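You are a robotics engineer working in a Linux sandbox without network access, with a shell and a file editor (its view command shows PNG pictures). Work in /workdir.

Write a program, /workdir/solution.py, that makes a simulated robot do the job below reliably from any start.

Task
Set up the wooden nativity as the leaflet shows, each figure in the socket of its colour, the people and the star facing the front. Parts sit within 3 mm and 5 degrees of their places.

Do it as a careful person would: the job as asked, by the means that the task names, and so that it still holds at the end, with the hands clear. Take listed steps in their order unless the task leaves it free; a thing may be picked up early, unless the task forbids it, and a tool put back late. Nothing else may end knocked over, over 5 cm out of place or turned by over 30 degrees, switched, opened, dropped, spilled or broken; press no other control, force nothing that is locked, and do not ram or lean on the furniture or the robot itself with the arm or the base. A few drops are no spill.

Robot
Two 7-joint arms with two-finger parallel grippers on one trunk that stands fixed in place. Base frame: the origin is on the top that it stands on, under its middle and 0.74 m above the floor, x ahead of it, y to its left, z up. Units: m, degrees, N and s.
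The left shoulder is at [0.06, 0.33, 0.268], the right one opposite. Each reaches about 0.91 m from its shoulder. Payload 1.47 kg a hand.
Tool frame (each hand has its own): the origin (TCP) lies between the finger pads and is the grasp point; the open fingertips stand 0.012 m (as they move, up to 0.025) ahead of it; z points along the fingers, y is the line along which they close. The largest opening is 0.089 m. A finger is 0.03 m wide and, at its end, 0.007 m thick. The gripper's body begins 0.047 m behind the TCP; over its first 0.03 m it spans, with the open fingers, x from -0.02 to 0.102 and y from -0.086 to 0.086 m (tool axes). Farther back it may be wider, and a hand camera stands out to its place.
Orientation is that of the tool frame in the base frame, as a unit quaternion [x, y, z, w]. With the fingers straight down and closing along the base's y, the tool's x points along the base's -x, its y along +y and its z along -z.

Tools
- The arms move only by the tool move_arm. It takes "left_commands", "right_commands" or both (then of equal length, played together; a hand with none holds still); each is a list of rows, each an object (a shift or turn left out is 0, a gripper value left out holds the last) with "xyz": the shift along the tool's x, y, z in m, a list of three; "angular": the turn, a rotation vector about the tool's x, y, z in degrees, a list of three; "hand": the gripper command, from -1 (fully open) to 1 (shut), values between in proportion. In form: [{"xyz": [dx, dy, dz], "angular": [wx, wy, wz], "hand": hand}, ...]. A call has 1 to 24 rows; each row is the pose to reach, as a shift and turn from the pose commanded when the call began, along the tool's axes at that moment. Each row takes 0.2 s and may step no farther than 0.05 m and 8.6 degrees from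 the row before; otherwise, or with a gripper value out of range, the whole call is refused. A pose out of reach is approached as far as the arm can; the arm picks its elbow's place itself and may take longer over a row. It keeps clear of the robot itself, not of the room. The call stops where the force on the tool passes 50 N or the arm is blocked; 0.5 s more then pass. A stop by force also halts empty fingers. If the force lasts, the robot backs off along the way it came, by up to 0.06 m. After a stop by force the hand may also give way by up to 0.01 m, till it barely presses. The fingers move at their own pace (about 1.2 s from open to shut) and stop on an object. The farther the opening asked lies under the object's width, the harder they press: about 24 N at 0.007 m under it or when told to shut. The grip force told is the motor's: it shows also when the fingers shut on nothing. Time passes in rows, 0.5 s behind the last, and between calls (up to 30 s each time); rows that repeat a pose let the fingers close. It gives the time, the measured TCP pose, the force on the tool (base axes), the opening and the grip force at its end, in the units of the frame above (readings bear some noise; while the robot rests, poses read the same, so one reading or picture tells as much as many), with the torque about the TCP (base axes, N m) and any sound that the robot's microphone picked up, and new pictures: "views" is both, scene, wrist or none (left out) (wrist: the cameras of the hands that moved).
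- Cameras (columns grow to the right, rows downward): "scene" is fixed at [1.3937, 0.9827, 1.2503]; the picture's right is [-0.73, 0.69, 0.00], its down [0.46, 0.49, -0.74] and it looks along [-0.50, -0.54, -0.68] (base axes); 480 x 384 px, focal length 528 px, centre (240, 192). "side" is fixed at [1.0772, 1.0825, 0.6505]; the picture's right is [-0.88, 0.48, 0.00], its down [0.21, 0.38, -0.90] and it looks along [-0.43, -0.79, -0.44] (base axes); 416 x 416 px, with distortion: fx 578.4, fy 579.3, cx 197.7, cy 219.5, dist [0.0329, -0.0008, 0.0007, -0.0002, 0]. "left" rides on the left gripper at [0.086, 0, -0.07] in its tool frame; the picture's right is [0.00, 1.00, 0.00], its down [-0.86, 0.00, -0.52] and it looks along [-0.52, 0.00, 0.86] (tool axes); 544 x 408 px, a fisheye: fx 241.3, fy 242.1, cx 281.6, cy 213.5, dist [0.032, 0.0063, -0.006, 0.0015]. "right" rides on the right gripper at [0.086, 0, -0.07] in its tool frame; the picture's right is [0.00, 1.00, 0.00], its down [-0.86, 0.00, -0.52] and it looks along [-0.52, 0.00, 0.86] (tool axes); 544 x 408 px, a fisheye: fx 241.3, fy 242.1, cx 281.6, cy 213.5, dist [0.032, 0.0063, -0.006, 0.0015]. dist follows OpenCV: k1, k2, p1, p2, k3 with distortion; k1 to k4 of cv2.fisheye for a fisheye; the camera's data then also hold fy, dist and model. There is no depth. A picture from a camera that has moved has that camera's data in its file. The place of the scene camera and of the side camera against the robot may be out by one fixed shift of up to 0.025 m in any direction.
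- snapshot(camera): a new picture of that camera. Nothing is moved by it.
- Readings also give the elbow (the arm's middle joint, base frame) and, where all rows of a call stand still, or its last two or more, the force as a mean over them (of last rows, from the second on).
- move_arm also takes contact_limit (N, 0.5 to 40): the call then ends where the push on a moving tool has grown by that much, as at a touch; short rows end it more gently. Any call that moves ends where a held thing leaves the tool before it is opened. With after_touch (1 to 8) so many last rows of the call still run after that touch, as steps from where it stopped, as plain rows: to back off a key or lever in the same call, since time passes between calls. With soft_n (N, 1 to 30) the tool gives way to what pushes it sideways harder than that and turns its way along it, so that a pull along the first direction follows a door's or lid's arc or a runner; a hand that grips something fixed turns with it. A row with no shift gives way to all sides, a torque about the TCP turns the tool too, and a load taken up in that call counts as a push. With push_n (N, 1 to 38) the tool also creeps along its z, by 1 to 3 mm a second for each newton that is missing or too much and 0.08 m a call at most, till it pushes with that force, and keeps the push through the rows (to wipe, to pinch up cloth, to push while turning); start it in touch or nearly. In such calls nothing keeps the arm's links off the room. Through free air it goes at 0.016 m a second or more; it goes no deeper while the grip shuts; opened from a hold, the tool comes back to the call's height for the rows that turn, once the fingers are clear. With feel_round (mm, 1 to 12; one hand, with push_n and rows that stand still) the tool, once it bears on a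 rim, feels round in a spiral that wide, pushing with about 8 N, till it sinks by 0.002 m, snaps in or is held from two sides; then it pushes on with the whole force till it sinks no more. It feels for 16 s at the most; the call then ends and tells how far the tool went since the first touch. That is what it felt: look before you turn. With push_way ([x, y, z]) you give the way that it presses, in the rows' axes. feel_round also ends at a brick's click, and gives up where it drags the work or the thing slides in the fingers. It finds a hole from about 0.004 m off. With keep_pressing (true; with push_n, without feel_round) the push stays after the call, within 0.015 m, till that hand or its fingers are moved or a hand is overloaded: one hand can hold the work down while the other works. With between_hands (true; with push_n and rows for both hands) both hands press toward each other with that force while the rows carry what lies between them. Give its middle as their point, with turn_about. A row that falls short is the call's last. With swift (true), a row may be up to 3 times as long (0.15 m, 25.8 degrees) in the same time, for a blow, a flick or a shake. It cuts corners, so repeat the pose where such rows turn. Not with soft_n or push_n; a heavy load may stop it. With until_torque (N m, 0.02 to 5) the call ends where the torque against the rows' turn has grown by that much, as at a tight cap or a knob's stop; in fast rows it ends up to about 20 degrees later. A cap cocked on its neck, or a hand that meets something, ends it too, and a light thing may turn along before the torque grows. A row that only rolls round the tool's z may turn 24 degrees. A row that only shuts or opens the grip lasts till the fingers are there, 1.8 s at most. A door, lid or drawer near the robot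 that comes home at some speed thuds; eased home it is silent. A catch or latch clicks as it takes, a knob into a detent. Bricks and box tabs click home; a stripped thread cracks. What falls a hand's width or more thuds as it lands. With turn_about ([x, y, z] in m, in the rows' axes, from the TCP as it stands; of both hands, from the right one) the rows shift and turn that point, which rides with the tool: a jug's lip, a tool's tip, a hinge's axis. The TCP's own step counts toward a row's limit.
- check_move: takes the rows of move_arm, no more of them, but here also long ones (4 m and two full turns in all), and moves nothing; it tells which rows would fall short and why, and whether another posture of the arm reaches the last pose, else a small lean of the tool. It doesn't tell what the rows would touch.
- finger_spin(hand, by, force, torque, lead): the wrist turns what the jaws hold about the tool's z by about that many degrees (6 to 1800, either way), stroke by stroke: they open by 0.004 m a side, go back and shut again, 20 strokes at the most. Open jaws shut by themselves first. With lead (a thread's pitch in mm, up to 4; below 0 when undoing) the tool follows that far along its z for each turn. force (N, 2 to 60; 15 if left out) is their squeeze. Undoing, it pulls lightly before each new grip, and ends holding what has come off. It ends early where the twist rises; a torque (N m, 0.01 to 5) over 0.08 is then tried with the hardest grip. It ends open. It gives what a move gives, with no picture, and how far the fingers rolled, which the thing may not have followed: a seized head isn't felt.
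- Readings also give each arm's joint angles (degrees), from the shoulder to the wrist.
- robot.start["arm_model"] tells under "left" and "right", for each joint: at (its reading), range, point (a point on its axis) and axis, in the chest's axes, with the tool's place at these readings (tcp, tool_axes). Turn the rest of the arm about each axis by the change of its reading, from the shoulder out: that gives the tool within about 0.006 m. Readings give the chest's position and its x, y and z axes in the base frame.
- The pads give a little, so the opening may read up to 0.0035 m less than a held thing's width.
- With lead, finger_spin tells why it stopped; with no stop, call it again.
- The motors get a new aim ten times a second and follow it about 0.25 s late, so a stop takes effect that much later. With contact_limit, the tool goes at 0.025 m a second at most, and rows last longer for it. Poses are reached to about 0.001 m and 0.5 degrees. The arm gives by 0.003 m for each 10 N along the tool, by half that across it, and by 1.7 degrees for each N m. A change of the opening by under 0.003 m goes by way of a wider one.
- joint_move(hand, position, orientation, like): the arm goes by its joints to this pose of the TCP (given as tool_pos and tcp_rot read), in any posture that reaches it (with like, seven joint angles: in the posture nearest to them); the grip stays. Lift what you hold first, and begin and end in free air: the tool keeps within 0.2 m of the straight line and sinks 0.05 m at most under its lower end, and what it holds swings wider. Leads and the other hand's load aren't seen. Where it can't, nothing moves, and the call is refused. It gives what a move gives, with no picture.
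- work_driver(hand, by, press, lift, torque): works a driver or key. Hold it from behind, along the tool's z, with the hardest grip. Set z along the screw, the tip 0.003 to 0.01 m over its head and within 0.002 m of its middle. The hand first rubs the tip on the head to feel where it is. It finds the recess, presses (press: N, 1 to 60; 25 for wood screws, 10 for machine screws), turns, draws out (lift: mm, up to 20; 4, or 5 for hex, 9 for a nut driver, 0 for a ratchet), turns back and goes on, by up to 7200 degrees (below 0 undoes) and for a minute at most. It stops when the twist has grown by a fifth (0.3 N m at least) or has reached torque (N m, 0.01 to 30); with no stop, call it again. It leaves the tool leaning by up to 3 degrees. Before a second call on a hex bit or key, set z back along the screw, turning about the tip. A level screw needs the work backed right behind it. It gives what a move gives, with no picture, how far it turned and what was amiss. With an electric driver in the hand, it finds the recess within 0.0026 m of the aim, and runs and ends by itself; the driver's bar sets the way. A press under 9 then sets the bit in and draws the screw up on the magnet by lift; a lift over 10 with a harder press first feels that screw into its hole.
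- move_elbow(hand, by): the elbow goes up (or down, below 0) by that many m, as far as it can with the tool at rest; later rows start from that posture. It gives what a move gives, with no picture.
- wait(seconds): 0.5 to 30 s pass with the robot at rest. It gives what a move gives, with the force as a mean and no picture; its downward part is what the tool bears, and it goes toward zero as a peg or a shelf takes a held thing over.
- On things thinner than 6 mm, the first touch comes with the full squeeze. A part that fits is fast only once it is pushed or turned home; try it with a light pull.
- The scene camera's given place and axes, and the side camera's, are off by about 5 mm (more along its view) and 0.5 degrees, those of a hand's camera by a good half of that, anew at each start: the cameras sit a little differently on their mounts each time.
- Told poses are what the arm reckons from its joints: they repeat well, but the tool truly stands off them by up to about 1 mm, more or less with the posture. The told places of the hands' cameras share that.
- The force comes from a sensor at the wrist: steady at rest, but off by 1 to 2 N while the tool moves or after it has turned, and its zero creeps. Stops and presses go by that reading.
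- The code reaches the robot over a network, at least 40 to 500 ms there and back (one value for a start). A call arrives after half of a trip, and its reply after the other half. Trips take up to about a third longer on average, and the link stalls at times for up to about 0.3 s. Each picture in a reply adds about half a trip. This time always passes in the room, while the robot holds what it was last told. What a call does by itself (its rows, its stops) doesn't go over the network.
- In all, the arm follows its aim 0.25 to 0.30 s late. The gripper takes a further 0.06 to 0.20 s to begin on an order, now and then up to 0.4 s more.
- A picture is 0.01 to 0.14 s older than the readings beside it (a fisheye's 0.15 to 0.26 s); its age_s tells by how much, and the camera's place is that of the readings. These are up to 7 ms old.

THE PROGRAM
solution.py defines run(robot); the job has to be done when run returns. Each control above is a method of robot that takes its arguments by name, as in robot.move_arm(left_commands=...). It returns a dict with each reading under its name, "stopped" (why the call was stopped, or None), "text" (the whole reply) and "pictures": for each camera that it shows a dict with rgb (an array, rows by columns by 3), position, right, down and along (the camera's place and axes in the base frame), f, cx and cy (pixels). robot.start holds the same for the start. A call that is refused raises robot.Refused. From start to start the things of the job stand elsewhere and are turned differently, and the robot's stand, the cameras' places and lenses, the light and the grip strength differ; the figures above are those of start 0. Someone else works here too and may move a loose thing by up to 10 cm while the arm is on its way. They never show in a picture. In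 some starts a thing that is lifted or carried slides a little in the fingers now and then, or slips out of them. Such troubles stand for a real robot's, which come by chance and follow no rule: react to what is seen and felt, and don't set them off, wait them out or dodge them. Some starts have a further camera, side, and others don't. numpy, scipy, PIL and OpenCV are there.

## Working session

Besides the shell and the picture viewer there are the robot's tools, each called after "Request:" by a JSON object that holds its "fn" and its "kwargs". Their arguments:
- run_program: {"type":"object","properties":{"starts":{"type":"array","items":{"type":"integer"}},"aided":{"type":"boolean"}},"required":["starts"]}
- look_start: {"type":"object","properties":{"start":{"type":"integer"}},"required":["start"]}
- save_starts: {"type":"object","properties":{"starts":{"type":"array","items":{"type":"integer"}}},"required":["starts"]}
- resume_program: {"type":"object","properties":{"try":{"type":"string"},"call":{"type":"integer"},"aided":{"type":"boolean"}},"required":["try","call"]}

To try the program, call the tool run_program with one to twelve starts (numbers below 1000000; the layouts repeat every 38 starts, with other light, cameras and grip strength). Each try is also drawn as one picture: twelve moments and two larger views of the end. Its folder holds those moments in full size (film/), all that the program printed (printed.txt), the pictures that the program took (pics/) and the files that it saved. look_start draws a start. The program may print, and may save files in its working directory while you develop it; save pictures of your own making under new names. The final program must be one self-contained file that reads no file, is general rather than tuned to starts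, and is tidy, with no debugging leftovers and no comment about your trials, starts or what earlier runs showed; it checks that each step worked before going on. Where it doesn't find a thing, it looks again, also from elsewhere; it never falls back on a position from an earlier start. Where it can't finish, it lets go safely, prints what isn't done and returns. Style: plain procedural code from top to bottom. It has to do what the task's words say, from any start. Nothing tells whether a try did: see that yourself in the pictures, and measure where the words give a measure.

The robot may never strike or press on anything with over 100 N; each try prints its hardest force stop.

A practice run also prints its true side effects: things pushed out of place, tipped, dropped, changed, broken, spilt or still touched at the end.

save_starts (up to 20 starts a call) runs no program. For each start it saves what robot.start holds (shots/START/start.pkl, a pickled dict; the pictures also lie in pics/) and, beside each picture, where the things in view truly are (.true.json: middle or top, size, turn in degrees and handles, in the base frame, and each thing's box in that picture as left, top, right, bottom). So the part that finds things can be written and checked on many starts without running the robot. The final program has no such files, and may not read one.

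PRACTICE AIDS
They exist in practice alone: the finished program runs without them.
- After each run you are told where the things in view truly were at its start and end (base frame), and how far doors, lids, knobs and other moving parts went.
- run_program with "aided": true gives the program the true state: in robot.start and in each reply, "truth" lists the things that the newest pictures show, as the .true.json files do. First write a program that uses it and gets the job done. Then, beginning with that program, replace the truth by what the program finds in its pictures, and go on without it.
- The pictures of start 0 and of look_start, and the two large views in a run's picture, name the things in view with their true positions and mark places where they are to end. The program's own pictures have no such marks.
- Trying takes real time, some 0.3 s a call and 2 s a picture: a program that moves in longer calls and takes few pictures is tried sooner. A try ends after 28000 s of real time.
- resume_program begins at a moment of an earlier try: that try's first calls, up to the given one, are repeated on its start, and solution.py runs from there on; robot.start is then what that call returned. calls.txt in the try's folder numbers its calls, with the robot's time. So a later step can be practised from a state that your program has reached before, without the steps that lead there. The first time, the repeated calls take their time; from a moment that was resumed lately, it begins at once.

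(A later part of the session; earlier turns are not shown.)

```bash
cd /workdir && cat src/10_head.py src/70_plan.py
```

```text
"""Set up the wooden nativity, step by step as its leaflet shows.

Every part is found by fitting its shape to the hand cameras' pictures.  A grip is chosen that is
clear of all else both where the part is and where it goes, the part is measured again in the
fingers, eased into its place, and checked there.

Lengths are in mm and angles in degrees; poses are 4 x 4 matrices in the base frame.  A part's own
frame has its origin under the middle of its foot, z up, and its front towards -y.
"""
import functools
import itertools
from types import SimpleNamespace as Record

import cv2
import numpy as np
from scipy.ndimage import gaussian_filter
from scipy.optimize import least_squares
from scipy.spatial import cKDTree
from scipy.spatial.transform import Rotation

HANDS = ("left", "right")
SIDE = {"left": 1, "right": -1}
OTHER = {"left": "right", "right": "left"}
UP = np.array([0.0, 0.0, 1.0])
CORNERS = np.array(list(itertools.product((-1, 1), repeat=3)))
UPRIGHT = np.array([0.0, -15.0, 0.0, 110.0, 0.0, 85.0, 0.0])
STRETCHED = 38
PEOPLE = ("mother", "father", "angel", "red king", "green king", "purple king")
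MARKED = ("mother", "father", "red king", "green king", "purple king", "roof", "gable")
TABLE = (150, 790, -680, 680)
SLABS = {"plinth": [(-160, 160, -95, 95, 20)], "roof": [(-98, 98, -47, 47, 6)],
         "rack": [(-130, 130, -55, 205, 8), (-127, 127, 121, 199, 18), (-50, 50, -30, 30, 28)]}

# The leaflet's steps: name, kind, place on the plinth, how deep it goes in or on, what it rests on.
POSTS = ("left post", "right post")
STEPS = [
    ("manger", "manger", (0, 32, 8), 12, ()),
    ("baby", "baby", (0, 32, 32), 5, ()),
    ("mother", "mother", (-41, 40, 8), 12, ()),
    ("father", "father", (41, 40, 8), 12, ()),
    ("ox", "ox", (-121, 22, 8), 12, ()),
    ("donkey", "donkey", (121, 22, 8), 12, ()),
    ("wall", "wall", (0, 78, 8), 12, ()),
    ("left fence", "fence", (-121, 78, 8), 12, ()),
    ("right fence", "fence", (121, 78, 8), 12, ()),
    ("left post", "post", (-72, 8, 8), 12, ()),
    ("right post", "post", (72, 8, 8), 12, ()),
    ("roof", "roof", (0, 41, 106), 18, POSTS),
    ("gable", "gable", (0, 8, 112), 12, POSTS),
    ("star", "star", (0, 8, 154), 11, ("gable",)),
    ("llama", "llama", (-118, -56, 8), 12, ()),
    ("angel", "angel", (-48, -56, 8), 12, ()),
    ("red king", "red king", (40, -56, 8), 12, ()),
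    ("green king", "green king", (85, -56, 8), 12, ()),
    ("purple king", "purple king", (130, -56, 8), 12, ())]
ON_TOP = ("baby", "roof", "gable", "star")
INDOORS = ("manger", "baby", "mother", "father", "wall")
FIND_ORDER = ("roof", "wall", "post", "fence", "gable", "mother", "purple king", "green king",
              "red king", "father", "ox", "donkey", "angel", "llama", "manger", "baby", "star")
SURVEY_ONLY = False  #D
RESUME = None  #D
ONLY = None  #D
MAX_TROUBLES = 4  #D
DROP = ()  #D
LOOKS_THE_SAME_AFTER = {"manger": 180, "fence": 180, "star": 180, "post": 30}
FREE_SPOTS = [(-4, -50, 20), (85, -22, 20), (-85, -24, 20), (0, -22, 20)]
TABLE_SPOTS = [(x, y, 0) for x in (140, 205, -205) for y in (-50, 50)]
PLINTH_EDGE_SPOTS = [(-130, -70, 20), (0, -70, 20), (130, -70, 20)]
RACK_SPOTS = [(0, 0, 28), (-102, 160, 18), (-85, 175, 18), (0, 177, 18)]


def note(job, *words):  #D
    import pickle  #D
    with open("log.txt", "a") as log, np.printoptions(precision=2, suppress=True, linewidth=200):  #D
        print(f"{job.time:6.1f}", *[round(w, 2) if isinstance(w, float) else w for w in words], file=log)  #D
    with open("states.pkl", "ab") as f:  #D
        pickle.dump(dict(time=job.time, tag=" ".join(map(str, words[:3])).strip(), poses={n: t.pose for n, t in job.things.items()}, vacated=job.vacated,  #D
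                         arms={h: dict(tool=a.tool, joints=a.joints, mount=a.mount, gains=a.gains, opening=a.opening, parked=a.parked, grip=a.grip and vars(a.grip), load=a.load and a.load.name) for h, a in job.arms.items()}), f)  #D


def states_of(run):  #D
    import pickle  #D
    f, out = open(f"/workdir/runs/{run}/states.pkl", "rb"), []  #D
    while f.peek(1): out.append(pickle.load(f))  #D
    return out  #D


def restore(job, state):  #D
    for n, pose in state["poses"].items(): (job.things.get(n) or add_thing(job, n, n, 0)).pose = pose  #D
    job.vacated, job.time = state["vacated"], state["time"]  #D
    for h, a in state["arms"].items():  #D
        vars(job.arms[h]).update({**a, "grip": a["grip"] and Record(**a["grip"]), "load": a["load"] and job.things[a["load"]]})  #D


# ---------------------------------------------------------------- poses

def shift(x=0.0, y=0.0, z=0.0):
    pose = np.eye(4)
    pose[:3, 3] = x, y, z
    return pose


def turn(x=0.0, y=0.0, z=0.0):
    """The turn with this rotation vector."""
    pose = np.eye(4)
    pose[:3, :3] = cv2.Rodrigues(np.radians([float(x), float(y), float(z)]))[0]
    return pose


def about(point, rotation):
    return shift(*point) @ turn(*rotation) @ shift(*-np.asarray(point))


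def taken_to(pose, other):
    """A pose, turned as it is, at the position of another."""
    return shift(*other[:3, 3] - pose[:3, 3]) @ pose


def inverse(pose):
    return np.linalg.inv(pose)


def moved(pose, points):
    return np.asarray(points, float) @ pose[:3, :3].T + pose[:3, 3]


def unit(vectors):
    return vectors / (np.linalg.norm(vectors, axis=-1, keepdims=True) + 1e-12)


def heading(vector):
    return np.degrees(np.arctan2(vector[1], vector[0]))


def bearing(angle):
    return turn(z=angle)[:3, 0]


def tilt(pose):
    return np.degrees(np.arccos(np.clip(pose[2, 2], -1, 1)))


def turn_between(first, second):
    """The rotation vector, in base axes, that turns the first pose into the second."""
    return Rotation.from_matrix(second[:3, :3] @ first[:3, :3].T).as_rotvec(degrees=True)


def gap(first, second, point=(0, 0, 0)):
    """How far apart two poses of one thing are: at one of its points, and in angle."""
    return (np.linalg.norm(moved(first, point) - moved(second, point)),
            np.linalg.norm(turn_between(first, second)))


def tool_pose(position, yaw, lean=0.0):
    """Fingers down and the camera on the side of yaw; a lean swings the fingers to that side."""
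    return shift(*position) @ turn(z=yaw) @ turn(x=180) @ turn(y=lean)


# ---------------------------------------------------------------- choosing grips

# Where each kind can be pinched: the point, how far the fingertips go past it, the width there,
# the sides that the hand's camera may be on, and how much less good that grip is.
ALL_ROUND, ACROSS_X, ACROSS_Y = range(0, 360, 15), (90, 270), (0, 180)
PINCHES = {
    **{name: [((0, 0, 28), 10, 24.2, ALL_ROUND, 0)] for name in PEOPLE},
    "ox": [((-1, 0, 32), 10, 14, ACROSS_Y, 0)],
    "donkey": [((1, 0, 32), 10, 14, ACROSS_Y, 0)],
    "llama": [((1, 0, 32), 10, 14, ACROSS_Y, 0), ((4, 0, 48), 10, 14, ACROSS_Y, 0.5)],
    "manger": [((0, 0, 23), 7, 24, ACROSS_X, 0), ((0, 0, 23), 7, 38, ACROSS_Y, 0.5)],
    "baby": [((0, 0, 9.3), 3, 16, ACROSS_X, 0), ((0, 0, 9.3), 3, 32, ACROSS_Y, 3)],
    "fence": [((0, 0, 48), 12, 8, ACROSS_Y, 0)],
    "wall": [((0, 0, 84), 16, 8, ACROSS_Y, 0)],
    "post": [((0, 0, 76), 14, 16, ALL_ROUND, 0)],
    "gable": [((0, 0, 28), 12, 14, ACROSS_Y, 0)],
    "star": [((0, 0, 29), 7, 5, ACROSS_Y, 0)]}
# Further pinches, for a part that has fallen or is hemmed in.
SPARE_PINCHES = {
    **{name: [((0, 0, z), 10, 24.2, ALL_ROUND, 1) for z in (7, 16)] for name in PEOPLE},
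    **{name: [((x, y, 35), 8, width, ACROSS_X, 1) for y in (-3, 3)] + [((0, 0, 6), 6, 42, ACROSS_X, 1),
                                                                      ((0, 0, 6), 6, 18, ACROSS_Y, 1)]
       for name, x, width in (("ox", 2.4, 45.8), ("donkey", -3.3, 45.7), ("llama", -2.2, 35.4))},
    "manger": [((x, 0, z), 8, 38, ACROSS_Y, 0) for x in (-6, 6) for z in (7, 22)]
              + [((0, y, z), 8, 24, ACROSS_X, 0) for y in (-11, 11) for z in (7, 22)],
    "baby": [((x, 0, z), 3, 31.2, ACROSS_Y, 1) for x in (-3, 3) for z in (5, 9.3)],
    "fence": [((0, y, 42), 5, 56, ACROSS_X, 1) for y in (-2, 2)] + [((0, 0, 9), 9, 8, ACROSS_Y, 1)],
    "post": [((0, 0, z), 7, 16, ALL_ROUND, 1) for z in (10, 42, 58, 93)] + [((0, 0, 108), 7, 6, ALL_ROUND, 3)],
    "gable": [((0, 0, 48), 6, 5.6, ALL_ROUND, 2)] + [((x, 0, 18), 10, 14, ACROSS_Y, 2) for x in (-30, 30)],
    "star": [((0, 0, 8), 6, 16.6, ALL_ROUND, 0), ((0, 0, 33.3), 4, 29.5, ACROSS_X, 2)]}
ABOVE = 65
DETOUR = 3
SCOOP = Record(depth=16, slope=36, wide=22, narrow=7)
# The plates: the pose of their middle plane, their half length and half breadth, and their thickness.
PLATES = {"roof": (shift(z=3), 98, 47, 6), "wall": (shift(z=49) @ turn(x=90), 80, 49, 8)}


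@functools.cache
def grips_of(kind, spare):
    """The ways to hold a kind of part: the tool's pose in the part's frame, the width, and a cost."""
    grips = rim_grips(*PLATES[kind]) if kind == "roof" or (kind == "wall" and spare) else []
    for point, depth, width, sides, cost in PINCHES.get(kind, []) + SPARE_PINCHES.get(kind, []) * spare:
        spots = list(itertools.product((0, -8, 8), (depth, depth / 2))) + [(-11.5, 3), (11.5, 3)] * spare
        for side, lean, (aside, past) in itertools.product(sides, range(-180, 180, 15), spots):
            pose = tool_pose(point, side, lean) @ shift(aside, 0, past - fingertip(width))
            grips.append(Record(pose=pose, width=width, length=0, cost=cost + (aside / 8) ** 2 + 2 - 2 * past / depth))
    return grips


def rim_grips(plane, long, broad, width):
    """A plate is broader than the hand opens, so it is pinched by its rim; length is how far it then juts out."""
    spots, grips = np.mgrid[0.5 - long:long, 0.5 - broad:broad, :1].reshape(3, -1).T, []
    for angle, aside in itertools.product(range(0, 360, 15), range(-98, 99, 7)):
        ahead, across = bearing(angle), bearing(angle + 90)
        reaches = spots[abs(spots @ across - aside) < 15] @ ahead
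        area = (reaches < reaches.min(initial=200) + SCOOP.depth).sum()
        if area > 220:
            for way in (1, -1):
                pose = shift(*aside * across + (reaches.min() - 0.5 + SCOOP.depth - fingertip(width)) * ahead)
                pose[:3, :3] = np.c_[way * across, way * UP, ahead]
                grips.append(Record(pose=plane @ pose, width=width, length=(spots @ ahead).max() - reaches.min(),
                                    cost=abs(aside) / 25 + (480 - area) / 120))
    return grips


def way_in(pose, grip):
    """The poses of the tool, each with its opening, that lead into a grip on a part in this pose.

    The fingers shut at the fourth.  Those that follow, if any, bring the hand into a plate's plane.
    """
    tool = pose @ grip.pose
    if not grip.length:
        way = unit(UP - tool[2, 1] * tool[:3, 1] - tool[2, 1] ** 2 * tool[:3, 2])
        return [(shift(*way * back) @ tool, grip.width + 9) for back in (ABOVE, 40, 20, 0)]
    rim = moved(tool, (0, 0, fingertip(grip.width) - SCOOP.depth))
    ahead, face = tool[:3, 2], tool[:3, 1] * np.sign(tool[2, 1])
    lift = np.interp(rim[2] - 65 * ahead[2], (8, 20, 45, 80), (48, 36, 36, 0))
    if not lift or face[2] < 0.8:
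        return [(tool @ shift(z=-back), grip.width + SCOOP.narrow) for back in (40, 27, 14, 0)]
    # Near the table the hand has to slope: one finger goes under the rim and tips the plate up.
    axis, slope, steps = np.cross(face, ahead), SCOOP.slope + np.degrees(np.arcsin(ahead[2])), []
    for share, under in ((0, 2), (0.33, 0), (0.67, 0), (1, 0)):
        slack = SCOOP.wide + share ** 2 * (SCOOP.narrow - SCOOP.wide)
        tipped = about(rim + grip.length * ahead, axis * share * np.degrees(lift / (grip.length + 15)))
        sloped = about(rim, axis * (1 - share) * slope)
        steps.append((tipped @ sloped @ shift(*face * (slack / 2 - under)) @ tool, grip.width + slack))
    tool, opening = steps[0]
    return [(shift(z=up) @ tool @ shift(z=-back), opening) for up, back in ((30, 35), (0, 35), (0, 15))] + steps


def lift_of(grip):
    return 40 if grip.length else ABOVE


def lifted(pose, grip):
    """The tool's pose with the part held clear above this pose."""
    return shift(z=lift_of(grip)) @ way_in(pose, grip)[-1][0]


def effort(arm, tools):
    """How awkward poses of the tool are for an arm; infinite where they are out of its reach."""
    lean = np.degrees(np.arccos(np.clip(-tools[..., 2, 2], -1, 1)))
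    spans = tools[..., :3, 3] - arm.points[1]
    backwards = -(unit(spans * (1, 1, 0)) * tools[..., :3, 0]).sum(-1)
    reach = stretch(arm, tools)
    cost = lean / 20 + (lean / 70) ** 4 + abs(spans[..., 1]) / 400 + np.maximum(backwards + 0.3, 0)
    cost += np.maximum(reach - 590, 0) / 15 + np.maximum(230 - reach, 0) / 20
    return np.where((reach < 640) & (tools[..., 1, 3] * SIDE[arm.hand] > -270), cost, np.inf)


def crowding(part, pose, grip, room, margin=1.5):
    """How tight it is for the hand on its way into a grip; infinite where it would touch."""
    own = Record(cloud=moved(pose, part.shape.cloud), slabs=[])
    floor, least = own.cloud[:, 2].min() * (own.cloud[:, 2].min() < 10), 8
    for tool, opening in way_in(pose, grip)[::-1]:
        boxes = hand_boxes(opening)
        apart, above = box_clearance(tool, boxes, room)
        beside, height = box_clearance(tool, boxes, own)
        if min(apart, above + 0.5, height - floor + 0.5) < margin or (beside < 2 and not grip.length):
            return np.inf
        least = min(least, apart)
    return (8 - least) / 2


def tool_path(pose, grip):
    return [tool for tool, _ in way_in(pose, grip)] + [lifted(pose, grip)]


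def posture_cost(arm, tools, room):
    """How awkward the easiest posture for some poses of the tool is; infinite where there is none."""
    posture = best_posture(arm, tools, room)
    return np.inf if posture is None else abs(posture[2]) // 25 / 2 + brushing(arm, posture, room)[0] // 5


def guessed_costs(job, pose, grips, room, steepest):
    """For each arm and grip: the least that it can cost on a part in this pose."""
    tools = pose @ np.array([grip.pose for grip in grips])
    widths = np.array([grip.width for grip in grips])
    tips = tools[:, :3, 3] + tools[:, :3, 2] * fingertip(widths + 9)[:, None]
    lowest = tips[:, 2] - 15 * abs(tools[:, 2, 0]) - (widths / 2 + 11) * abs(tools[:, 2, 1]) * (widths > 9)
    fit_for_use = (tools[:, 2, 2] < steepest) & (lowest > ground(room, tips, rim=-20))
    costs = np.where(fit_for_use, [grip.cost / 2 + 1 for grip in grips], np.inf)
    return np.concatenate([costs + effort(arm, shift(z=ABOVE) @ tools) for arm in job.arms.values()])


def first_move(job, part, goals, stands, room, spare=False):
    """The first move of the easiest way to one of some goals, directly or by way of one stand.

    costs holds, for each pose, what each arm's grips cost there.  These begin as guesses, and only
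    those on the way that looks easiest are worked out, till that way has no guess left in it.
    """
    poses, grips = [part.pose] + goals + stands, grips_of(part.kind, spare)
    costs = np.array([guessed_costs(job, pose, grips, room, 0.1 if spare or part.kind == "roof" else -0.45)
                      + gap(part.pose, pose)[1] / 180 + gap(goals[0], pose)[0] / 400 for pose in poses], np.float32)
    costs += job.random.random(costs.shape[1]) * max(part.mishaps - 1, 0)
    ends = 1 + len(goals)
    costs[1:ends] += [[DETOUR * (gap(goal, goals[0])[0] > 1)] for goal in goals]
    useful = np.isfinite(costs[:ends]).any(0)
    choices = list(itertools.compress(itertools.product(job.arms.values(), grips), useful))
    costs, known = costs[:, useful], set()
    for choice in np.flatnonzero(np.isfinite(costs[0]) & spare):
        if crowding(part, part.pose, choices[choice][1], room) == np.inf:
            costs[0, choice] = np.inf
    while choices and len(known) < 6000:
        last = costs[1:ends].min(0)
        choice, total = (costs[0] + last).argmin(), (costs[0] + last).min()
        way = [(0, choice), (1 + costs[1:ends, choice].argmin(), choice)]
        if stands and total > costs[0].min() + last.min() + DETOUR:
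            there, onward = costs[0] + costs[ends:], costs[ends:] + last
            totals = there.min(1) + onward.min(1) + DETOUR
            if totals.min() < total:
                stand, total = totals.argmin(), totals.min()
                choice, second = there[stand].argmin(), onward[stand].argmin()
                way = [(0, choice), (1 + costs[1:ends, second].argmin(), second),
                       (ends + stand, second), (ends + stand, choice)]
        if total == np.inf:
            break
        if known.issuperset(way):
            (arm, grip), end = choices[choice], way[-1][0]
            job.info = len(known), total, [crowding(part, poses[p], choices[c][1], room) for p, c in way]  #D
            return Record(part=part, arm=arm, grip=grip, goal=poses[end], number=end - 1, final=False,
                          steps=[step for pose, choice in way for step in way_in(poses[pose], choices[choice][1])])
        pose, choice = next(step for step in way if step not in known)
        known.add((pose, choice))
        arm, grip = choices[choice]
        costs[pose, choice] += crowding(part, poses[pose], grip, room) - 1
        if costs[pose, choice] < np.inf:
            costs[pose, choice] += posture_cost(arm, tool_path(poses[pose], grip), room)
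    return None


def free_stands(job, part, lying=False):
    """Free poses in which a part can be left for a while; a plate that lies has to jut out over an edge."""
    room, plinth = surroundings(job, part), job.things["plinth"].pose
    spots, step = [*moved(plinth, FREE_SPOTS), *job.vacated, *plinth[:3, 3] + TABLE_SPOTS], 45
    if part.kind == "roof" or (part.kind == "wall" and lying):
        spots, step = np.r_[moved(plinth, PLINTH_EDGE_SPOTS), moved(job.things["rack"].pose, RACK_SPOTS)], 15
    rests = [np.eye(4)]
    if lying and part.kind != "roof":
        rolls = (90, 270) if part.kind in ("manger", "baby") else (0, 180)
        rests = [turn(x=90) @ turn(z=roll) @ shift(*-part.shape.middle) for roll in rolls]
        rests = [shift(z=-moved(rest, part.shape.solid)[..., 2].min()) @ rest for rest in rests]
    poses = [shift(*spot) @ turn(z=yaw) @ rest for spot in spots for yaw in range(0, 360, step) for rest in rests]
    gaps = [box_clearance(pose, load_box(part.shape), room) for pose in poses]
    return [pose for pose, (apart, above) in zip(poses, gaps) if apart > 8 and above > -2]


def plan_for(job, part, room):
    """How to take a part to its place, or else to where it can be gripped anew; or None."""
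    goals, stands = places(job, part), free_stands(job, part)
    if is_fallen(part.pose) and part.kind not in PLATES:
        plan = (first_move(job, part, goals + stands, [], room, spare=True)
                or first_move(job, part, goals + stands, free_stands(job, part, lying=True)[:80], room, spare=True))
    else:
        plan = (first_move(job, part, goals, stands, room)
                or first_move(job, part, goals, free_stands(job, part, part.kind in PLATES), room, spare=True))
    if plan:
        plan.final = plan.number < len(goals)
    return plan


def plan_to_make_room(job, part):
    """How to move aside the loose part that hems this one in the most; or None."""
    loose = [other for other in job.parts if other is not part and other.pose is not None
             and other.kind != "roof" and not is_fallen(other.pose) and off_its_place(job, other)[0] > 5]
    wish = plan_for(job, part, surroundings(job, part, *loose))
    if not wish or not loose:
        return None

    def nearness(other):
        room = Record(cloud=moved(other.pose, other.shape.cloud), slabs=[])
        return min(box_clearance(tool, hand_boxes(opening), room)[0] for tool, opening in wish.steps)

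    other = min(loose, key=lambda other: (nearness(other) > 1.5, gap(other.pose, part.pose, part.shape.middle)[0]))
    stands = [pose for pose in free_stands(job, other) if min(gap(pose, tool)[0] for tool, _ in wish.steps) > 90]
    return first_move(job, other, stands, [], surroundings(job, other)) if stands else None
```

```bash
cd /workdir && cat src/80_work.py src/25_hand.py
```

```text
# ---------------------------------------------------------------- handling the parts

def mind_neighbours(job, part, view):
    """Check that the loose things round a part are still where they were."""
    for other in job.parts:
        if (other is not part and other.pose is not None and not on_plinth(job, other.pose)
                and gap(other.pose, part.pose)[0] < 170 + other.shape.radius):
            found = fit(other.shape, other.pose, [view], (2, 2, 0.01, 0, 0, 0.01), in_the_way(job, other))
            if found.count > 60 and found.support < 0.25:
                note(job, "  neighbour", other.name, found.support, found.count)  #D
                found = search(job, other, [view], around(other.pose, 150))
                other.pose = found.pose if found else other.pose


def pick_up(job, part, plan):
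    arm, grip = plan.arm, plan.grip
    make_way(job, arm)
    travel(job, arm, tool_path(part.pose, grip))
    set_fingers(job, arm, way_in(part.pose, grip)[0][1])
    view = look(job, arm)
    if on_plinth(job, part.pose):
        see_plinth(job, view)
    found = see_again(job, part, view)
    seen = found.support > 0.33 if part.mishaps else found.sure
    if not seen or gap(found.pose, part.pose, part.shape.middle)[0] > 6:
        raise RuntimeError("it is no longer where it was")
    part.pose = found.pose if found.plain > 25 else taken_to(part.pose, found.pose)
    mind_neighbours(job, part, view)
    tools, openings = zip(*way_in(part.pose, grip))
    if gap(arm.tool, tools[0])[1] > 12 or crowding(part, part.pose, grip, surroundings(job, part), -1) == np.inf:
        raise RuntimeError("the way to it is no longer free")

    glide(job, arm, tools[:1])
    if glide(job, arm, tools[1:4], 5, contact_limit=5) and gap(arm.tool, tools[3])[0] > 2.5:
        raise RuntimeError("the fingers met something")
    aside, _, deeper = (inverse(tools[3]) @ arm.tool)[:3, 3]
    set_fingers(job, arm, 0)
    note(job, "  shut", arm.opening, aside, deeper, arm.force)  #D
    glide(job, arm, tools[4:], 3.5)
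    if part.kind == "roof": note(job, "  scoop", arm.opening, arm.force)  #D
    if not grip.width - 4 < arm.opening < grip.width + 4:
        set_fingers(job, arm, max(openings[0], arm.opening + 6))
        raise RuntimeError("the fingers did not get hold of it")
    taken = grip.pose @ shift(aside, 0, deeper)
    arm.load, arm.grip = part, Record(**{**vars(grip), "pose": taken, "taken": taken})
    arm.grip.in_doubt = tilt(part.pose) > 2.5
    if tilt(part.pose) < 2 and not on_plinth(job, part.pose):
        job.vacated.append(part.pose[:3, 3])
    clear = lifted(part.pose, grip)
    if glide(job, arm, [between(arm.tool, clear, 0.3)], 7) or glide(job, arm, [clear], 15):
        raise RuntimeError("it did not come up")
    note(job, "  lifted", arm.opening, arm.force)  #D


def views_from_aside(job, arm, own_views):
    """The other hand's view, if it can get one, of what this one holds."""
    part, side = arm.load, job.arms[OTHER[arm.hand]].points[0] * (8, 1, 0)
    screens = np.concatenate([moved(pose, shape.solid) for shape, pose in in_the_way(job, part)])
    spots = moved(part.pose, part.shape.skin.points[:40])

    def blocked(eye):
        share = hidden(eye, spots, screens).mean()
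        return 20 * share if share < 0.7 else np.inf

    distance, lean = (175, -30) if own_views else (210, 0)
    if own_views:
        side = max(CORNERS * (0.7, 1, 0) @ arm.tool[:3, :3].T, key=side.dot)
    try:
        views = [look_at(job, moved(part.pose, part.shape.middle), heading(side), distance, lean, blocked=blocked)]
    except RuntimeError:
        views = []
    make_way(job, arm)
    for view in views:
        see_plinth(job, view, trust_plinth=bool(own_views))
    return views


def fit_load(job, arm, views):
    """Two fits of a held part: as it was taken, and as it may have slid and swung between the pads."""
    part, others = arm.load, in_the_way(job, arm.load)
    taken, pads = arm.tool @ inverse(arm.grip.taken), arm.grip.taken @ shift(z=15)
    if part.kind == "roof":
        pads, tight, loose = taken @ pads, (0.3, 0.3, 0.3, 0.03, 0.2, 0.03), (3, 0.7, 4, 0.2, 3, 0.2)
    else:
        pads = taken @ shift(z=pads[2, 3]) @ turn(z=heading(pads[:3, 1]) - 90)
        roll = 4 if part.kind in PEOPLE else 0.03
        tight, loose = (0.3, 0.25, 0.1, 0.03, 0.2, roll), (0.4 * len(views) ** 3, 0.25, 3, 0.03, 6, roll)
        if arm.grip.in_doubt and len(views) > 1:
            loose = (3, 0.5, 3, 1, 6, roll + 1)
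    firm = fit(part.shape, taken, views, tight, others, pads, (5, 3, 2))
    starts = [nudged(taken, pads, (0, 0, 0, 0, swing * 300 / part.shape.radius, 0)) for swing in range(-2, 3)]
    starts = [shift(z=-slide) @ start for slide in (-3, 2, 7, 12, 18) for start in starts]
    fits = [fit(part.shape, start, views, loose, others, pads, (8, 4, 2)) for start in starts + [taken]]
    for found in fits:
        found.merit = found.support - 0.012 * min(abs(turn_between(taken, found.pose) @ pads[:3, 1]), 12)
    slid = max(fits, key=lambda found: (found.merit - 0.2) * found.count)
    note(job, "  held", firm.change, firm.support, round(firm.count), "| slid", (inverse(pads) @ slid.pose @ inverse(taken) @ pads)[:3, 3], turn_between(taken, slid.pose) @ pads[:3, :3], slid.support, len(views))  #D
    for found in (firm, slid):
        twist = turn_between(taken, found.pose) @ taken[:3, 2]
        if part.kind in PEOPLE and abs(twist) < 6:
            found.pose = found.pose @ turn(z=-twist)
    if firm.support < 0.35:
        firm.pose = taken
    return firm, slid


def has_hold(arm):
    return arm.opening > arm.grip.width - 4


def see_load(job, arm, thorough=False):
    """Measure the plinth, and how the held part sits in the fingers; in doubt, also from aside."""
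    part, grip, views = arm.load, arm.grip, []
    if part.kind != "roof":
        views.append(look(job, arm))
        see_plinth(job, views[0])
        firm, slid = fit_load(job, arm, views)
        grip.pose = inverse(firm.pose) @ arm.tool
        thorough |= slid.support > firm.support + 0.15 and sum(gap(slid.pose, firm.pose)) > 2.5
    if has_hold(arm) and (thorough or grip.in_doubt or not views):
        firm, slid = fit_load(job, arm, views + views_from_aside(job, arm, views))
        has_slid = slid.support > 0.36 and slid.merit > firm.support + (0.03 if views else -0.03)
        grip.pose = grip.taken = inverse((slid if has_slid else firm).pose) @ arm.tool
        grip.in_doubt = False
    if not has_hold(arm):
        raise RuntimeError("it has slipped out")
    part.pose = arm.tool @ inverse(grip.pose)


def put_down(job, part, plan):
    arm, depth = plan.arm, part.depth * plan.final

    def goal():
        return places(job, part)[plan.number] if plan.final else plan.goal

    def over(above):
        return shift(z=above) @ way_in(goal(), arm.grip)[-1][0]

    def height():
        return part.pose[2, 3] - goal()[2, 3]

    def line_up(above, thorough=False):
        see_load(job, arm, thorough)
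        distance, angle = gap(arm.tool, over(above))
        if angle > 4 and crowding(part, goal(), arm.grip, surroundings(job, part), -1) == np.inf:
            raise RuntimeError("it has turned too far in the fingers")
        return distance + angle

    for _ in range(3):
        travel(job, arm, tool_path(goal(), arm.grip)[::-1])
        if line_up(lift_of(arm.grip)) < 20:
            break
    if glide(job, arm, [over(lift_of(arm.grip)), over(depth + 8)], 5, contact_limit=5) and height() > depth + 20:
        raise RuntimeError("it met something")
    part.in_doubt = False
    for attempt, (along, across) in enumerate(((0, 0), (0, 0), (3.2, 0), (-3.2, 0), (0, 2.5), (0, -2.5))):
        if attempt < 2 and line_up(depth + 8, thorough=attempt > 0) > 6:
            glide(job, arm, [shift(z=10) @ arm.tool, over(depth + 15)], 3, contact_limit=5)
        aim = shift(*along * np.cross(arm.tool[:3, 1], UP) + across * arm.tool[:3, 1])
        glide(job, arm, [aim @ over(depth + 3), aim @ over(-0.3)], 1.5, contact_limit=4)
        note(job, "  insert", attempt, (inverse(goal()) @ part.pose)[:3, 3], turn_between(goal(), part.pose), arm.force)  #D
        if height() < 1.5 or not plan.final:
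            break
        rim = max(height(), depth - 1)
        for step, radius in enumerate((1.2, 2.2, 0, 1.5)):
            if height() > 1.5 and (step < 2 or height() < rim - 2):
                press_down(job, arm, radius)
                note(job, "  wiggled" if radius else "  pushed", (inverse(goal()) @ part.pose)[:3, 3], turn_between(goal(), part.pose), arm.force)  #D
        if height() < min(5, depth / 2.4):
            part.in_doubt = abs(height()) > 1.5
            glide(job, arm, [shift(z=1.5) @ arm.tool])
            break
        glide(job, arm, [shift(z=max(depth + 8 - height(), 5)) @ arm.tool], 5)
    else:
        raise RuntimeError("it does not go in")
    let_go(job, arm, goal())


def let_go(job, arm, pose):
    """Leave a part in this pose: the way into its grip, backwards."""
    part = arm.load
    tools, openings = zip(*way_in(pose, arm.grip))
    tools = arm.tool @ inverse(tools[-1]) @ tools[::-1]
    glide(job, arm, tools[1:-3], 3.5)
    arm.load, part.pose = None, pose
    set_fingers(job, arm, openings[0])
    glide(job, arm, tools[-3:], 11)


def set_aside(job, arm):
    """Put a held part down in a free spot, or failing that on whatever is under it."""
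    part, room = arm.load, surroundings(job, arm.load)
    stands = free_stands(job, part) + free_stands(job, part, lying=True)
    for pose in sorted(stands, key=lambda pose: sum(gap(pose, part.pose)) + 10 * tilt(pose)):
        if (has_hold(arm) and crowding(part, pose, arm.grip, room) < np.inf
                and best_posture(arm, tool_path(pose, arm.grip), room) is not None):
            try:
                return put_down(job, part, Record(arm=arm, goal=pose, final=False))
            except (RuntimeError, job.robot.Refused):
                break
    if arm.opening > 1:
        glide(job, arm, [shift(z=-arm.tool[2, 3]) @ arm.tool], 3, contact_limit=3)
        let_go(job, arm, part.pose)


def back_off(job):
    """After a mishap: get the hands clear, with nothing in them."""
    for arm in job.arms.values():
        if arm.load:
            set_fingers(job, arm, 0)
        if arm.tool[2, 3] < 120:
            glide(job, arm, [shift(z=130 - arm.tool[2, 3]) @ arm.tool], 11)
        if arm.load and arm.opening > 1:
            set_aside(job, arm)
        if arm.load:
            arm.load.pose[2, 3], arm.load = 8, None


def is_in_place(job, part):
    """The star is too small for a picture to tell its turn closely; the flat pads set that."""
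    distance, angle = off_its_place(job, part)
    note(job, "  off", part.name, distance, angle)  #D
    return distance < 3 and tilt(part.pose) < 3 and angle < (8 if part.kind == "star" else 3)


def set_up(job, part, look_first=False):
    """Bring a part to its place and see that it is there; tell whether that worked."""
    troubled = True
    for attempt in range(14):
        try:
            note(job, "=====", part.name, attempt)  #D
            if troubled:
                back_off(job)
            if job.plinth_in_doubt:
                find_plinth_again(job)
            troubled = False
            if attempt or look_first or part.kind in MARKED or part.pose is None or tilt(part.pose) > 1:
                locate(job, part)
            if is_in_place(job, part):
                return True
            plan = plan_for(job, part, surroundings(job, part)) or plan_to_make_room(job, part)
            if not plan:
                raise RuntimeError("there is no grip for it")
            note(job, "  plan", plan.arm.hand, "final" if plan.final else "VIA%.0f" % tilt(plan.goal) + (":" + plan.part.name.replace(" ", "_")) * (plan.part is not part), plan.grip.width, plan.grip.pose[:3, 3], plan.grip.pose[:3, 2], plan.grip.pose[:3, 0], job.info[0], job.info[1], np.array(job.info[2]))  #D
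            pick_up(job, plan.part, plan)
            if part.name in DROP and not part.mishaps: drop(job, part, plan)  #D
            put_down(job, plan.part, plan)
        except Exception as trouble:
            note(job, "  TROUBLE", part.name, trouble)  #D
            if not isinstance(trouble, (RuntimeError, job.robot.Refused)): import traceback; print(traceback.format_exc())  #D
            print(f"{part.name}: {trouble}")
            part.mishaps, troubled = part.mishaps + 1, True
            if part.mishaps > MAX_TROUBLES: return False  #D
    return False


def drop(job, part, plan):  #D
    arm, random = plan.arm, np.random.default_rng(int(job.time * 10))  #D
    if random.random() < 0.5: travel(job, arm, tool_path(plan.goal, arm.grip)[::-1])  #D
    glide(job, arm, [about(arm.tool[:3, 3], bearing(random.uniform(0, 360)) * 20) @ arm.tool])  #D
    set_fingers(job, arm, 60); set_fingers(job, arm, 0)  #D


def out_of_place(job, parts):
    """Those of some parts that two last looks at the whole show not to be in their places."""
    plinth = job.things["plinth"]
    views = []
    for side in (-25, 25):
        views.append(look_at(job, moved(plinth.pose, (0, 10, 70)), heading(-plinth.pose[:3, 1]) + side, 260, -30))
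        see_plinth(job, views[-1], trust_plinth=len(views) > 1)
    fits = [fit(part.shape, part.pose, views, (0.3, 0.3, 0.3, 0, 0, 0.3), in_the_way(job, part)) for part in parts]
    note(job, "last look", *[f"{p.name[:8]} {f.support:.2f}/{f.count:.0f}" for p, f in zip(parts, fits)])  #D
    return [part for part, found in zip(parts, fits) if found.count > 60 and found.support < 0.37]


def run(robot):
    import pickle; first = pickle.load(open(f"/workdir/runs/{RESUME[0]}/first.pkl", "rb")) if RESUME else {k: v for k, v in robot.start.items() if k != "pictures"}  #D
    pickle.dump(first, open("first.pkl", "wb")); globals()["make_arm"] = functools.partial(lambda f, start, hand: f(first, hand), make_arm)  #D
    job = Record(robot=robot, arms={hand: make_arm(robot.start, hand) for hand in HANDS}, things={},
                 parts=[], vacated=[], plinth_in_doubt=False, shapes=all_shapes(), random=np.random.default_rng(0))
    take_readings(job, robot.start)
    for name, kind, place, depth, under in STEPS:
        part = add_thing(job, name, kind, 28 if kind == "roof" else 8)
        part.place, part.depth, part.under, part.mishaps, part.in_doubt = place, depth, under, 0, False
        job.parts.append(part)
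    if RESUME: restore(job, states_of(RESUME[0])[RESUME[1]]); take_readings(job, robot.start)  #D
    if RESUME: globals()["survey"] = lambda job: None  #D
    undone = list(job.parts)
    try:
        survey(job)
        pickle.dump(({n: t.pose for n, t in job.things.items()}, {h: a.mount for h, a in job.arms.items()}), open("survey.pkl", "wb"))  #D
        if SURVEY_ONLY: return  #D
        for again in (False, True):
            for part in list(undone):
                if ONLY and part.name not in ONLY: undone.remove(part); continue  #D
                has_to_wait = part.name in ON_TOP and part is not undone[0]
                if not has_to_wait and set_up(job, part, again):
                    undone.remove(part)
            undone += out_of_place(job, [part for part in job.parts if part not in undone and part.name not in INDOORS])
            undone.sort(key=job.parts.index)
            if ONLY or DROP: break  #D
    except (RuntimeError, robot.Refused) as trouble:
        print("Stopped:", trouble)
    try:
        back_off(job)
        for arm in job.arms.values():
            make_way(job, arm)
    except (RuntimeError, robot.Refused) as trouble:
        print("The hands could not be taken aside:", trouble)
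    print("Not done: " + ", ".join(part.name for part in undone) if undone else "The nativity is set up.")
# ---------------------------------------------------------------- the hand

WIDEST = 88.8
CAMERA = shift(86, 0, -70) @ turn(y=-31.15) @ turn(z=90)


def fingertip(opening):
    """How far the fingertips stand ahead of the TCP: the fingers swing on 55 mm links."""
    return np.sqrt(55 ** 2 - (opening / 2 - 8.9) ** 2) - 30


def hand_boxes(opening):
    """Middles and half sizes of boxes that hold the fingers, body and camera, in tool axes."""
    pad, tip = opening / 2, fingertip(opening)
    knuckle, bend = 53 + 0.39 * opening, -32 - 0.37 * opening
    finger = [(-15, 15, pad, pad + 7, tip - 13, tip), (-15, 15, pad, pad + 14, tip - 42, tip - 13),
              (-14, 14, pad + 1, pad + 26, tip - 56, tip - 42),
              (-8, 8, pad + 10, (pad + 26 + knuckle) / 2, bend - 10, tip - 50),
              (-8, 8, 40, knuckle, bend - 20, bend + 7)]
    boxes = finger + [(x0, x1, -y1, -y0, z0, z1) for x0, x1, y0, y1, z0, z1 in finger]
    boxes += [(-27, 27, -52, 52, -80, -45), (-37, 37, -51, 51, -150, -80),
              (-59, -30, -18, 18, -117, -77), (68, 108, -17, 17, -100, -61), (35, 85, -8, 8, -126, -86)]
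    boxes = np.array(boxes, float).reshape(-1, 3, 2)
    return boxes.mean(2), (boxes[..., 1] - boxes[..., 0]) / 2


@functools.cache
def hand_shape(opening):
    """The hand as a shape that hides what it holds."""
    return make_shape([block(*np.c_[middle - half - (1, 0, 1), middle + half + (1, 0, 1)].ravel(), "black")
                       for middle, half in zip(*hand_boxes(opening)) if middle[0] < 50])
```

```bash
cd /workdir && cat src/50_arm.py
```

```text
# ---------------------------------------------------------------- the arms

def make_arm(start, hand):
    """An arm's chain of joints, from the model that the robot gives at the start."""
    model, chest = start["arm_model"][hand], shift(*np.array(start["chest position"]) * 1000)
    chest[:3, :3] = np.transpose(start["chest axes"])
    points = moved(chest, np.array(model["point"]) * 1000)
    axes = unit(np.array(model["axis"]) @ chest[:3, :3].T)
    twists = np.zeros((7, 4, 4))
    twists[:, :3, :3] = np.cross(np.eye(3), axes[:, None])
    twists[:, :3, 3] = np.cross(points, axes)
    return Record(hand=hand, points=points, axes=axes, twists=twists, zero=np.array(model["at"]),
                  zero_tool=told_tool(start, hand), limits=np.transpose(model["range"]),
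                  mount=np.eye(4), gains=np.ones(3), load=None, grip=None, parked=False)


def told_tool(reply, hand):
    pose = shift(*np.array(reply[hand + "_tool_pos"]) * 1000)
    pose[:3, :3] = Rotation.from_quat(reply[hand + "_tcp_rot"]).as_matrix()
    return pose


def take_readings(job, reply):
    """Note a reply's readings, and tell why the call stopped, if it did."""
    for hand, arm in job.arms.items():
        arm.tool, arm.joints = told_tool(reply, hand), np.array(reply[hand + "_joint angles"])
        arm.opening = reply[hand + "_grip_width"] * 1000
        arm.force = np.array(reply[hand + "_wrist_force"])  #D
        if arm.load:
            arm.load.pose = arm.tool @ inverse(arm.grip.pose)
    job.time = reply["time"]  #D
    return reply["stopped"]


def arm_frames(arm, postures):
    """For each posture: the tool's pose, a point on each joint's axis, and these axes."""
    angles = np.radians(np.atleast_2d(postures) - arm.zero)[..., None, None]
    steps = np.eye(4) + np.sin(angles) * arm.twists + (1 - np.cos(angles)) * (arm.twists @ arm.twists)
    frames = np.stack(list(itertools.accumulate(steps.swapaxes(0, 1), np.matmul)), 1)
    points = (frames[..., :3, :3] @ arm.points[..., None])[..., 0] + frames[..., :3, 3]
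    return frames[:, -1] @ arm.zero_tool, points, (frames[..., :3, :3] @ arm.axes[..., None])[..., 0]


def solve_postures(arm, goal, seeds, swivel=1.0):
    """The postures that reach a pose from these seeds, well inside the joints' ranges.

    With a small swivel the third joint, which swings the elbow sideways, stays near its seed.
    """
    postures, ease = np.array(np.atleast_2d(seeds), float), np.array([1, 1, swivel, 1, 1, 1, 1])
    for _ in range(30):
        tools, points, axes = arm_frames(arm, postures)
        turns = Rotation.from_matrix(goal[:3, :3] @ tools[:, :3, :3].swapaxes(1, 2)).as_rotvec()
        misses = np.c_[goal[:3, 3] - tools[:, :3, 3], 300 * turns]
        if abs(misses).max() < 0.5:
            break
        slopes = np.dstack([np.cross(axes, tools[:, None, :3, 3] - points), 300 * axes]) * ease[:, None]
        pulls = np.linalg.solve(slopes.swapaxes(1, 2) @ slopes + 100 * np.eye(6), misses[..., None])
        steps = np.degrees(slopes @ pulls)[..., 0] * ease
        postures += steps / np.maximum(abs(steps).max(1, keepdims=True) / 30, 1)
    postures = (postures + 180) % 360 - 180
    good = (abs(misses).max(1) < 1) & (joint_margin(arm, postures) > 4)
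    return postures[good]


def joint_margin(arm, postures):
    """How far the joints are from their stops, and the elbow from being stretched."""
    stops = np.minimum(postures - arm.limits[0], arm.limits[1] - postures).min(-1)
    return np.minimum(stops, postures[..., 3] - STRETCHED)


def stretch(arm, tools):
    """How far from the shoulder the wrist has to be, at the least, for these poses of the tool."""
    spans = arm.points[1] - tools[..., :3, 3] + 265 * tools[..., :3, 2]
    along = (spans * tools[..., :3, 2]).sum(-1)
    return np.hypot(along, np.sqrt((spans ** 2).sum(-1) - along ** 2) - 76)


def best_posture(arm, goals, room):
    """An easy posture for the first of some poses from which the arm goes through them all, or None."""
    swing = heading(goals[0][:3, 3] - arm.points[0]) * np.sign(arm.axes[0, 2])
    seeds = [(swing, 20, swivel, 95, wrist, 65, 0) for swivel in (0, -30, 30, -60, 60)
             for wrist in ((0,) if goals[0][2, 2] < -0.8 else (0, -90, 90))]
    postures = solve_postures(arm, goals[0], seeds, swivel=0.05)
    if not len(postures):
        return None
    strain = abs(postures[:, 2]) + 0.2 * abs(postures[:, 4]) - 3 * np.minimum(joint_margin(arm, postures), 20)
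    for posture in postures[np.argsort(strain + 8 * brushing(arm, postures, room))]:
        path = [posture]
        for goal in goals[1:]:
            path += list(solve_postures(arm, goal, path[-1]))
        if (len(path) == len(goals) and abs(path - posture).max() < 70
                and arm_clearance(arm, path, room).min() > 15 and elbow_is_tucked_in(arm, path)):
            return posture
    return None


# ---------------------------------------------------------------- keeping clear

def arm_balls(arm, postures):
    """Middles and radii of balls that hold the arm's links, which bulge out to one side of each hinge."""
    tools, points, axes = arm_frames(arm, postures)
    shoulder, elbow, wrist, tcp = points[:, 1], points[:, 3], points[:, 4], tools[:, :3, 3]
    upper = shoulder + 293 * axes[:, 2] * np.sign(arm.axes[2] @ (arm.points[3] - arm.points[1]))
    lower = wrist + 270 * axes[:, 4] * np.sign(arm.axes[4] @ (arm.points[3] - arm.points[4]))
    links = [(shoulder, upper, axes[:, 1], [(0, -72, 58), (0.2, -72, 58), (0.4, -58, 58), (0.55, 0, 62),
                                            (0.7, 0, 60), (0.85, 0, 60)]),
             (elbow, lower, axes[:, 3], [(-0.1, 0, 70), (0, 68, 58), (0.5, 58, 54), (0.9, 25, 54)]),
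             (wrist, lower, axes[:, 5], [(0.85, 0, 52), (0.65, 0, 48), (0.5, 15, 50), (0.33, 45, 48),
                                         (0.17, 55, 46), (0, 50, 50), (0, -5, 58)]),
             (tcp, tcp - 265 * tools[:, :3, 2], 0, [(0.6, 0, 46), (0.75, 0, 46), (0.9, 0, 48), (1.02, 0, 52)])]
    balls = [(start + share * (end - start) + aside * SIDE[arm.hand] * hinge, radius)
             for start, end, hinge, row in links for share, aside, radius in row]
    return np.stack([middle for middle, _ in balls], 1), np.array([radius for _, radius in balls])


def surroundings(job, *without):
    """What the robot has to keep clear of: points on the things, and the slabs that they stand on."""
    things = [thing for thing in job.things.values() if thing.pose is not None and thing not in without]
    cloud = np.concatenate([moved(thing.pose, thing.shape.cloud) for thing in things
                            if thing.name not in ("plinth", "rack")] + [np.zeros((1, 3))])
    slabs = [(inverse(thing.pose), thing.pose[2, 3], slab)
             for thing in things for slab in SLABS.get(thing.name, ())]
    return Record(cloud=cloud, tree=cKDTree(cloud), slabs=slabs)


def ground(room, points, rim=4):
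    """The height of the table, or of the slab that lies on it, under each point."""
    heights = np.zeros(np.shape(points)[:-1])
    for back, level, (x0, x1, y0, y1, top) in room.slabs:
        x, y, _ = np.moveaxis(moved(back, points), -1, 0)
        over = (x > x0 - rim) & (x < x1 + rim) & (y > y0 - rim) & (y < y1 + rim)
        heights = np.maximum(heights, (top + level) * over)
    return heights


def arm_clearance(arm, postures, room, balls=np.s_[2:]):
    """For each posture, how far some of the arm's balls, by default all beyond the shoulder, are from touching."""
    middles, radii = arm_balls(arm, postures)
    gaps = np.minimum(room.tree.query(middles)[0], middles[..., 2] - ground(room, middles)) - radii
    return gaps[:, balls].min(1)


def brushing(arm, postures, room):
    """By how much the shoulder's housing comes too near the leaflet, as the arm swings out to each posture."""
    gaps = [arm_clearance(arm, postures * np.r_[share, [1] * 6], room, np.s_[:2]) for share in (0.25, 0.5, 0.75, 1)]
    return np.maximum(4 - np.min(gaps, 0), 0)


def elbow_is_tucked_in(arm, postures):
    """The hands' cameras never see what is behind the shoulders, so nothing may stick out far there."""
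    middles, radii = arm_balls(arm, postures)
    spans = (middles - arm.points[1])[..., :2]
    return ((spans[..., 0] > radii - 50) | (np.linalg.norm(spans, axis=-1) + radii < 200)).all()


def box_clearance(pose, boxes, room):
    """How far boxes, given in the axes of a pose, are from the things and from the ground."""
    middles, halves = boxes
    points = moved(inverse(pose), room.cloud)
    near = ((points > (middles - halves).min(0) - 30) & (points < (middles + halves).max(0) + 30)).all(1)
    excess = abs(points[near, None] - middles) - halves
    apart = np.linalg.norm(np.maximum(excess, 0), axis=2) + np.minimum(excess.max(2), 0)
    corners = moved(pose, middles[:, None] + halves[:, None] * CORNERS)
    return apart.min(initial=30), (corners[..., 2] - ground(room, corners)).min()


def load_box(shape):
    return shape.middle[None], (shape.high - shape.middle)[None]


def swing_clearances(job, arm, first, last, room):
    """The clearance of the arm, its hand and its load, all along a move by the joints."""
    postures = np.linspace(first, last, 2 + int(abs(last - first) @ (1, 1, 0.7, 0.7, 0.5, 0.5, 0.2) / 3))
    others, radii = arm_balls(job.arms[OTHER[arm.hand]], job.arms[OTHER[arm.hand]].joints)
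    others, radii = np.r_[others[0], [moved(job.arms[OTHER[arm.hand]].tool, (20, 0, -60))]], np.r_[radii, 100]
    clearances = []
    for links, tool in zip(arm_clearance(arm, postures, room), arm_frames(arm, postures)[0]):
        gaps = [*box_clearance(tool, hand_boxes(arm.opening), room), links + 6,
                (np.linalg.norm(others - moved(tool, (20, 0, -60)), axis=1) - radii).min() - 100]
        if arm.load:
            gaps += box_clearance(tool @ inverse(arm.grip.pose), load_box(arm.load.shape), room)
        clearances.append(min(gaps))
    return np.array(clearances)


# ---------------------------------------------------------------- moving

def row_to(arm, goal, opening=None):
    step = inverse(arm.tool) @ goal
    row = {"xyz": (step[:3, 3] / 1000).tolist(), "angular": turn_between(np.eye(4), step).tolist()}
    if opening is not None:
        row["hand"] = float(np.clip(1 - 2 * opening / WIDEST, -1, 1))
    return row


def between(first, second, share):
    pose = turn(*share * turn_between(first, second)) @ first
    pose[:3, 3] = first[:3, 3] + share * (second[:3, 3] - first[:3, 3])
    return pose


def glide(job, arm, goals, pace=30.0, **limits):
    """Move in straight lines through some poses, pace mm a row; tell why it stopped, if it did."""
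    path = [arm.tool]
    for goal in goals:
        first, (distance, angle) = path[-1], gap(path[-1], goal)
        count = int(max(distance / pace, angle / min(pace, 7))) + 1
        path += [between(first, goal, (i + 1) / count) for i in range(count)]
    for first in range(1, len(path), 24):
        rows = [row_to(arm, pose) for pose in path[first:first + 24]]
        stopped = take_readings(job, job.robot.move_arm(**{arm.hand + "_commands": rows}, **limits))
        if stopped or gap(arm.tool, path[first:first + 24][-1])[0] > 8:
            note(job, "  glide stopped", str(stopped)[:90], arm.force)  #D
            return stopped or "fell short"
    return None


def set_fingers(job, arm, opening):
    rows = [row_to(arm, arm.tool, opening)]
    take_readings(job, job.robot.move_arm(**{arm.hand + "_commands": rows}))


def press_down(job, arm, radius):
    """Push lightly down on what the hand holds: going round in a small ring, or else giving way sideways."""
    rows, how = [row_to(arm, arm.tool)] * 9, {"push_n": 8, "soft_n": 2}
    if radius:
        asides = np.r_[np.zeros((2, 2)), ring(0, 0, radius, round(4 + 4 * radius)), [(radius, 0)], np.zeros((2, 2))]
        rows, how = [row_to(arm, shift(*aside) @ arm.tool) for aside in asides], {"push_n": 4}
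    take_readings(job, job.robot.move_arm(**{arm.hand + "_commands": rows}, **how,
                                          push_way=(-arm.tool[2, :3]).tolist()))


def raised_posture(arm, posture, height):
    """A posture with the tool as in this one but higher up, and drawn in where the reach needs it."""
    tool = arm_frames(arm, posture)[0][0]
    inward = unit((arm.points[0] - tool[:3, 3]) * (1, 1, 0))
    for drawn in (0, 40, 80, 130):
        goal = shift(*drawn * inward[:2], max(height - tool[2, 3], 0)) @ tool
        for found in solve_postures(arm, goal, posture, swivel=0.05):
            return found
    return posture


def short_swings(arm, first, last):
    """Stops on the way between two postures, so close together that joint_move goes straight to each."""
    track = arm_frames(arm, np.linspace(first, last, 11))[0][:, :3, 3]
    bulge = np.linalg.norm(track - np.linspace(track[0], track[-1], 11), axis=1).max()
    if bulge < 75 and track[:, 2].min() > track[[0, -1], 2].min() - 20:
        return [last]
    return short_swings(arm, first, (first + last) / 2) + short_swings(arm, (first + last) / 2, last)


def find_route(job, arm, goals):
    """Postures that lead, over whatever stands in the way, to the first of some poses; or None."""
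    room = surroundings(job, arm.load)
    posture = best_posture(arm, goals, room)
    if posture is None:
        return None
    routes = [[]]
    for height in (150, 210, 280, 350):
        start, end = (raised_posture(arm, ends, height) for ends in (arm.joints, posture))
        routes += [[start], [end], [start, end]]
    routes += [[start, np.r_[UPRIGHT[:6], posture[6]], end]]
    best, best_spare = None, -10
    for route in routes:
        stops = [arm.joints] + route + [posture]
        gaps = np.concatenate([swing_clearances(job, arm, a, b, room) for a, b in zip(stops, stops[1:])])
        ramp = 3.0 * np.arange(len(gaps)) - 4
        spare = (gaps - np.minimum(22, np.minimum(gaps[0] + ramp, max(gaps[-1], 8) + ramp[::-1]))).min()
        if spare > best_spare and gaps.min() > min(gaps[0] - 2, 2):
            best, best_spare = sum((short_swings(arm, a, b) for a, b in zip(stops, stops[1:])), []), spare
        if best_spare >= 0:
            break
    job.spare = best_spare  #D
    return best


def swing_to(job, arm, posture, tool=None):
    """Go by the joints to a posture; where the robot refuses that, in two halves."""
    tool = arm_frames(arm, posture)[0][0] if tool is None else tool
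    try:
        reply = job.robot.joint_move(hand=arm.hand, position=(tool[:3, 3] / 1000).tolist(), like=posture.tolist(),
                                     orientation=Rotation.from_matrix(tool[:3, :3]).as_quat().tolist())
    except job.robot.Refused:
        note(job, "  refused", arm.hand, arm.joints, posture.round())  #D
        if abs(posture - arm.joints).max() < 20:
            raise
        swing_to(job, arm, (arm.joints + posture) / 2)
        return swing_to(job, arm, posture, tool)
    note(job, "  travel", arm.hand, tool[:3, 3].round(), posture.round(), round(abs(reply[arm.hand + "_joint angles"] - posture).max()), round(reply["time"] - job.time, 1), round(job.spare))  #D
    if take_readings(job, reply):
        raise RuntimeError(reply["stopped"])


def travel(job, arm, goals, route=None):
    """Go through free air to the first of some poses, in a posture that suits them all."""
    route = route or find_route(job, arm, goals)
    if route is None:
        raise RuntimeError("no way is free")
    arm.parked = False
    for stop in route[:-1]:
        if min(abs(stop - arm.joints).max(), abs(stop - route[-1]).max()) > 1:
            swing_to(job, arm, stop)
    swing_to(job, arm, route[-1], goals[0])


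def make_way(job, arm):
    """Take the other arm aside, unless it holds something."""
    other = job.arms[OTHER[arm.hand]]
    if not other.parked and not other.load:
        travel(job, other, [tool_pose((485, 520 * SIDE[other.hand], 290), 25 * SIDE[other.hand])])
        other.parked = True
```

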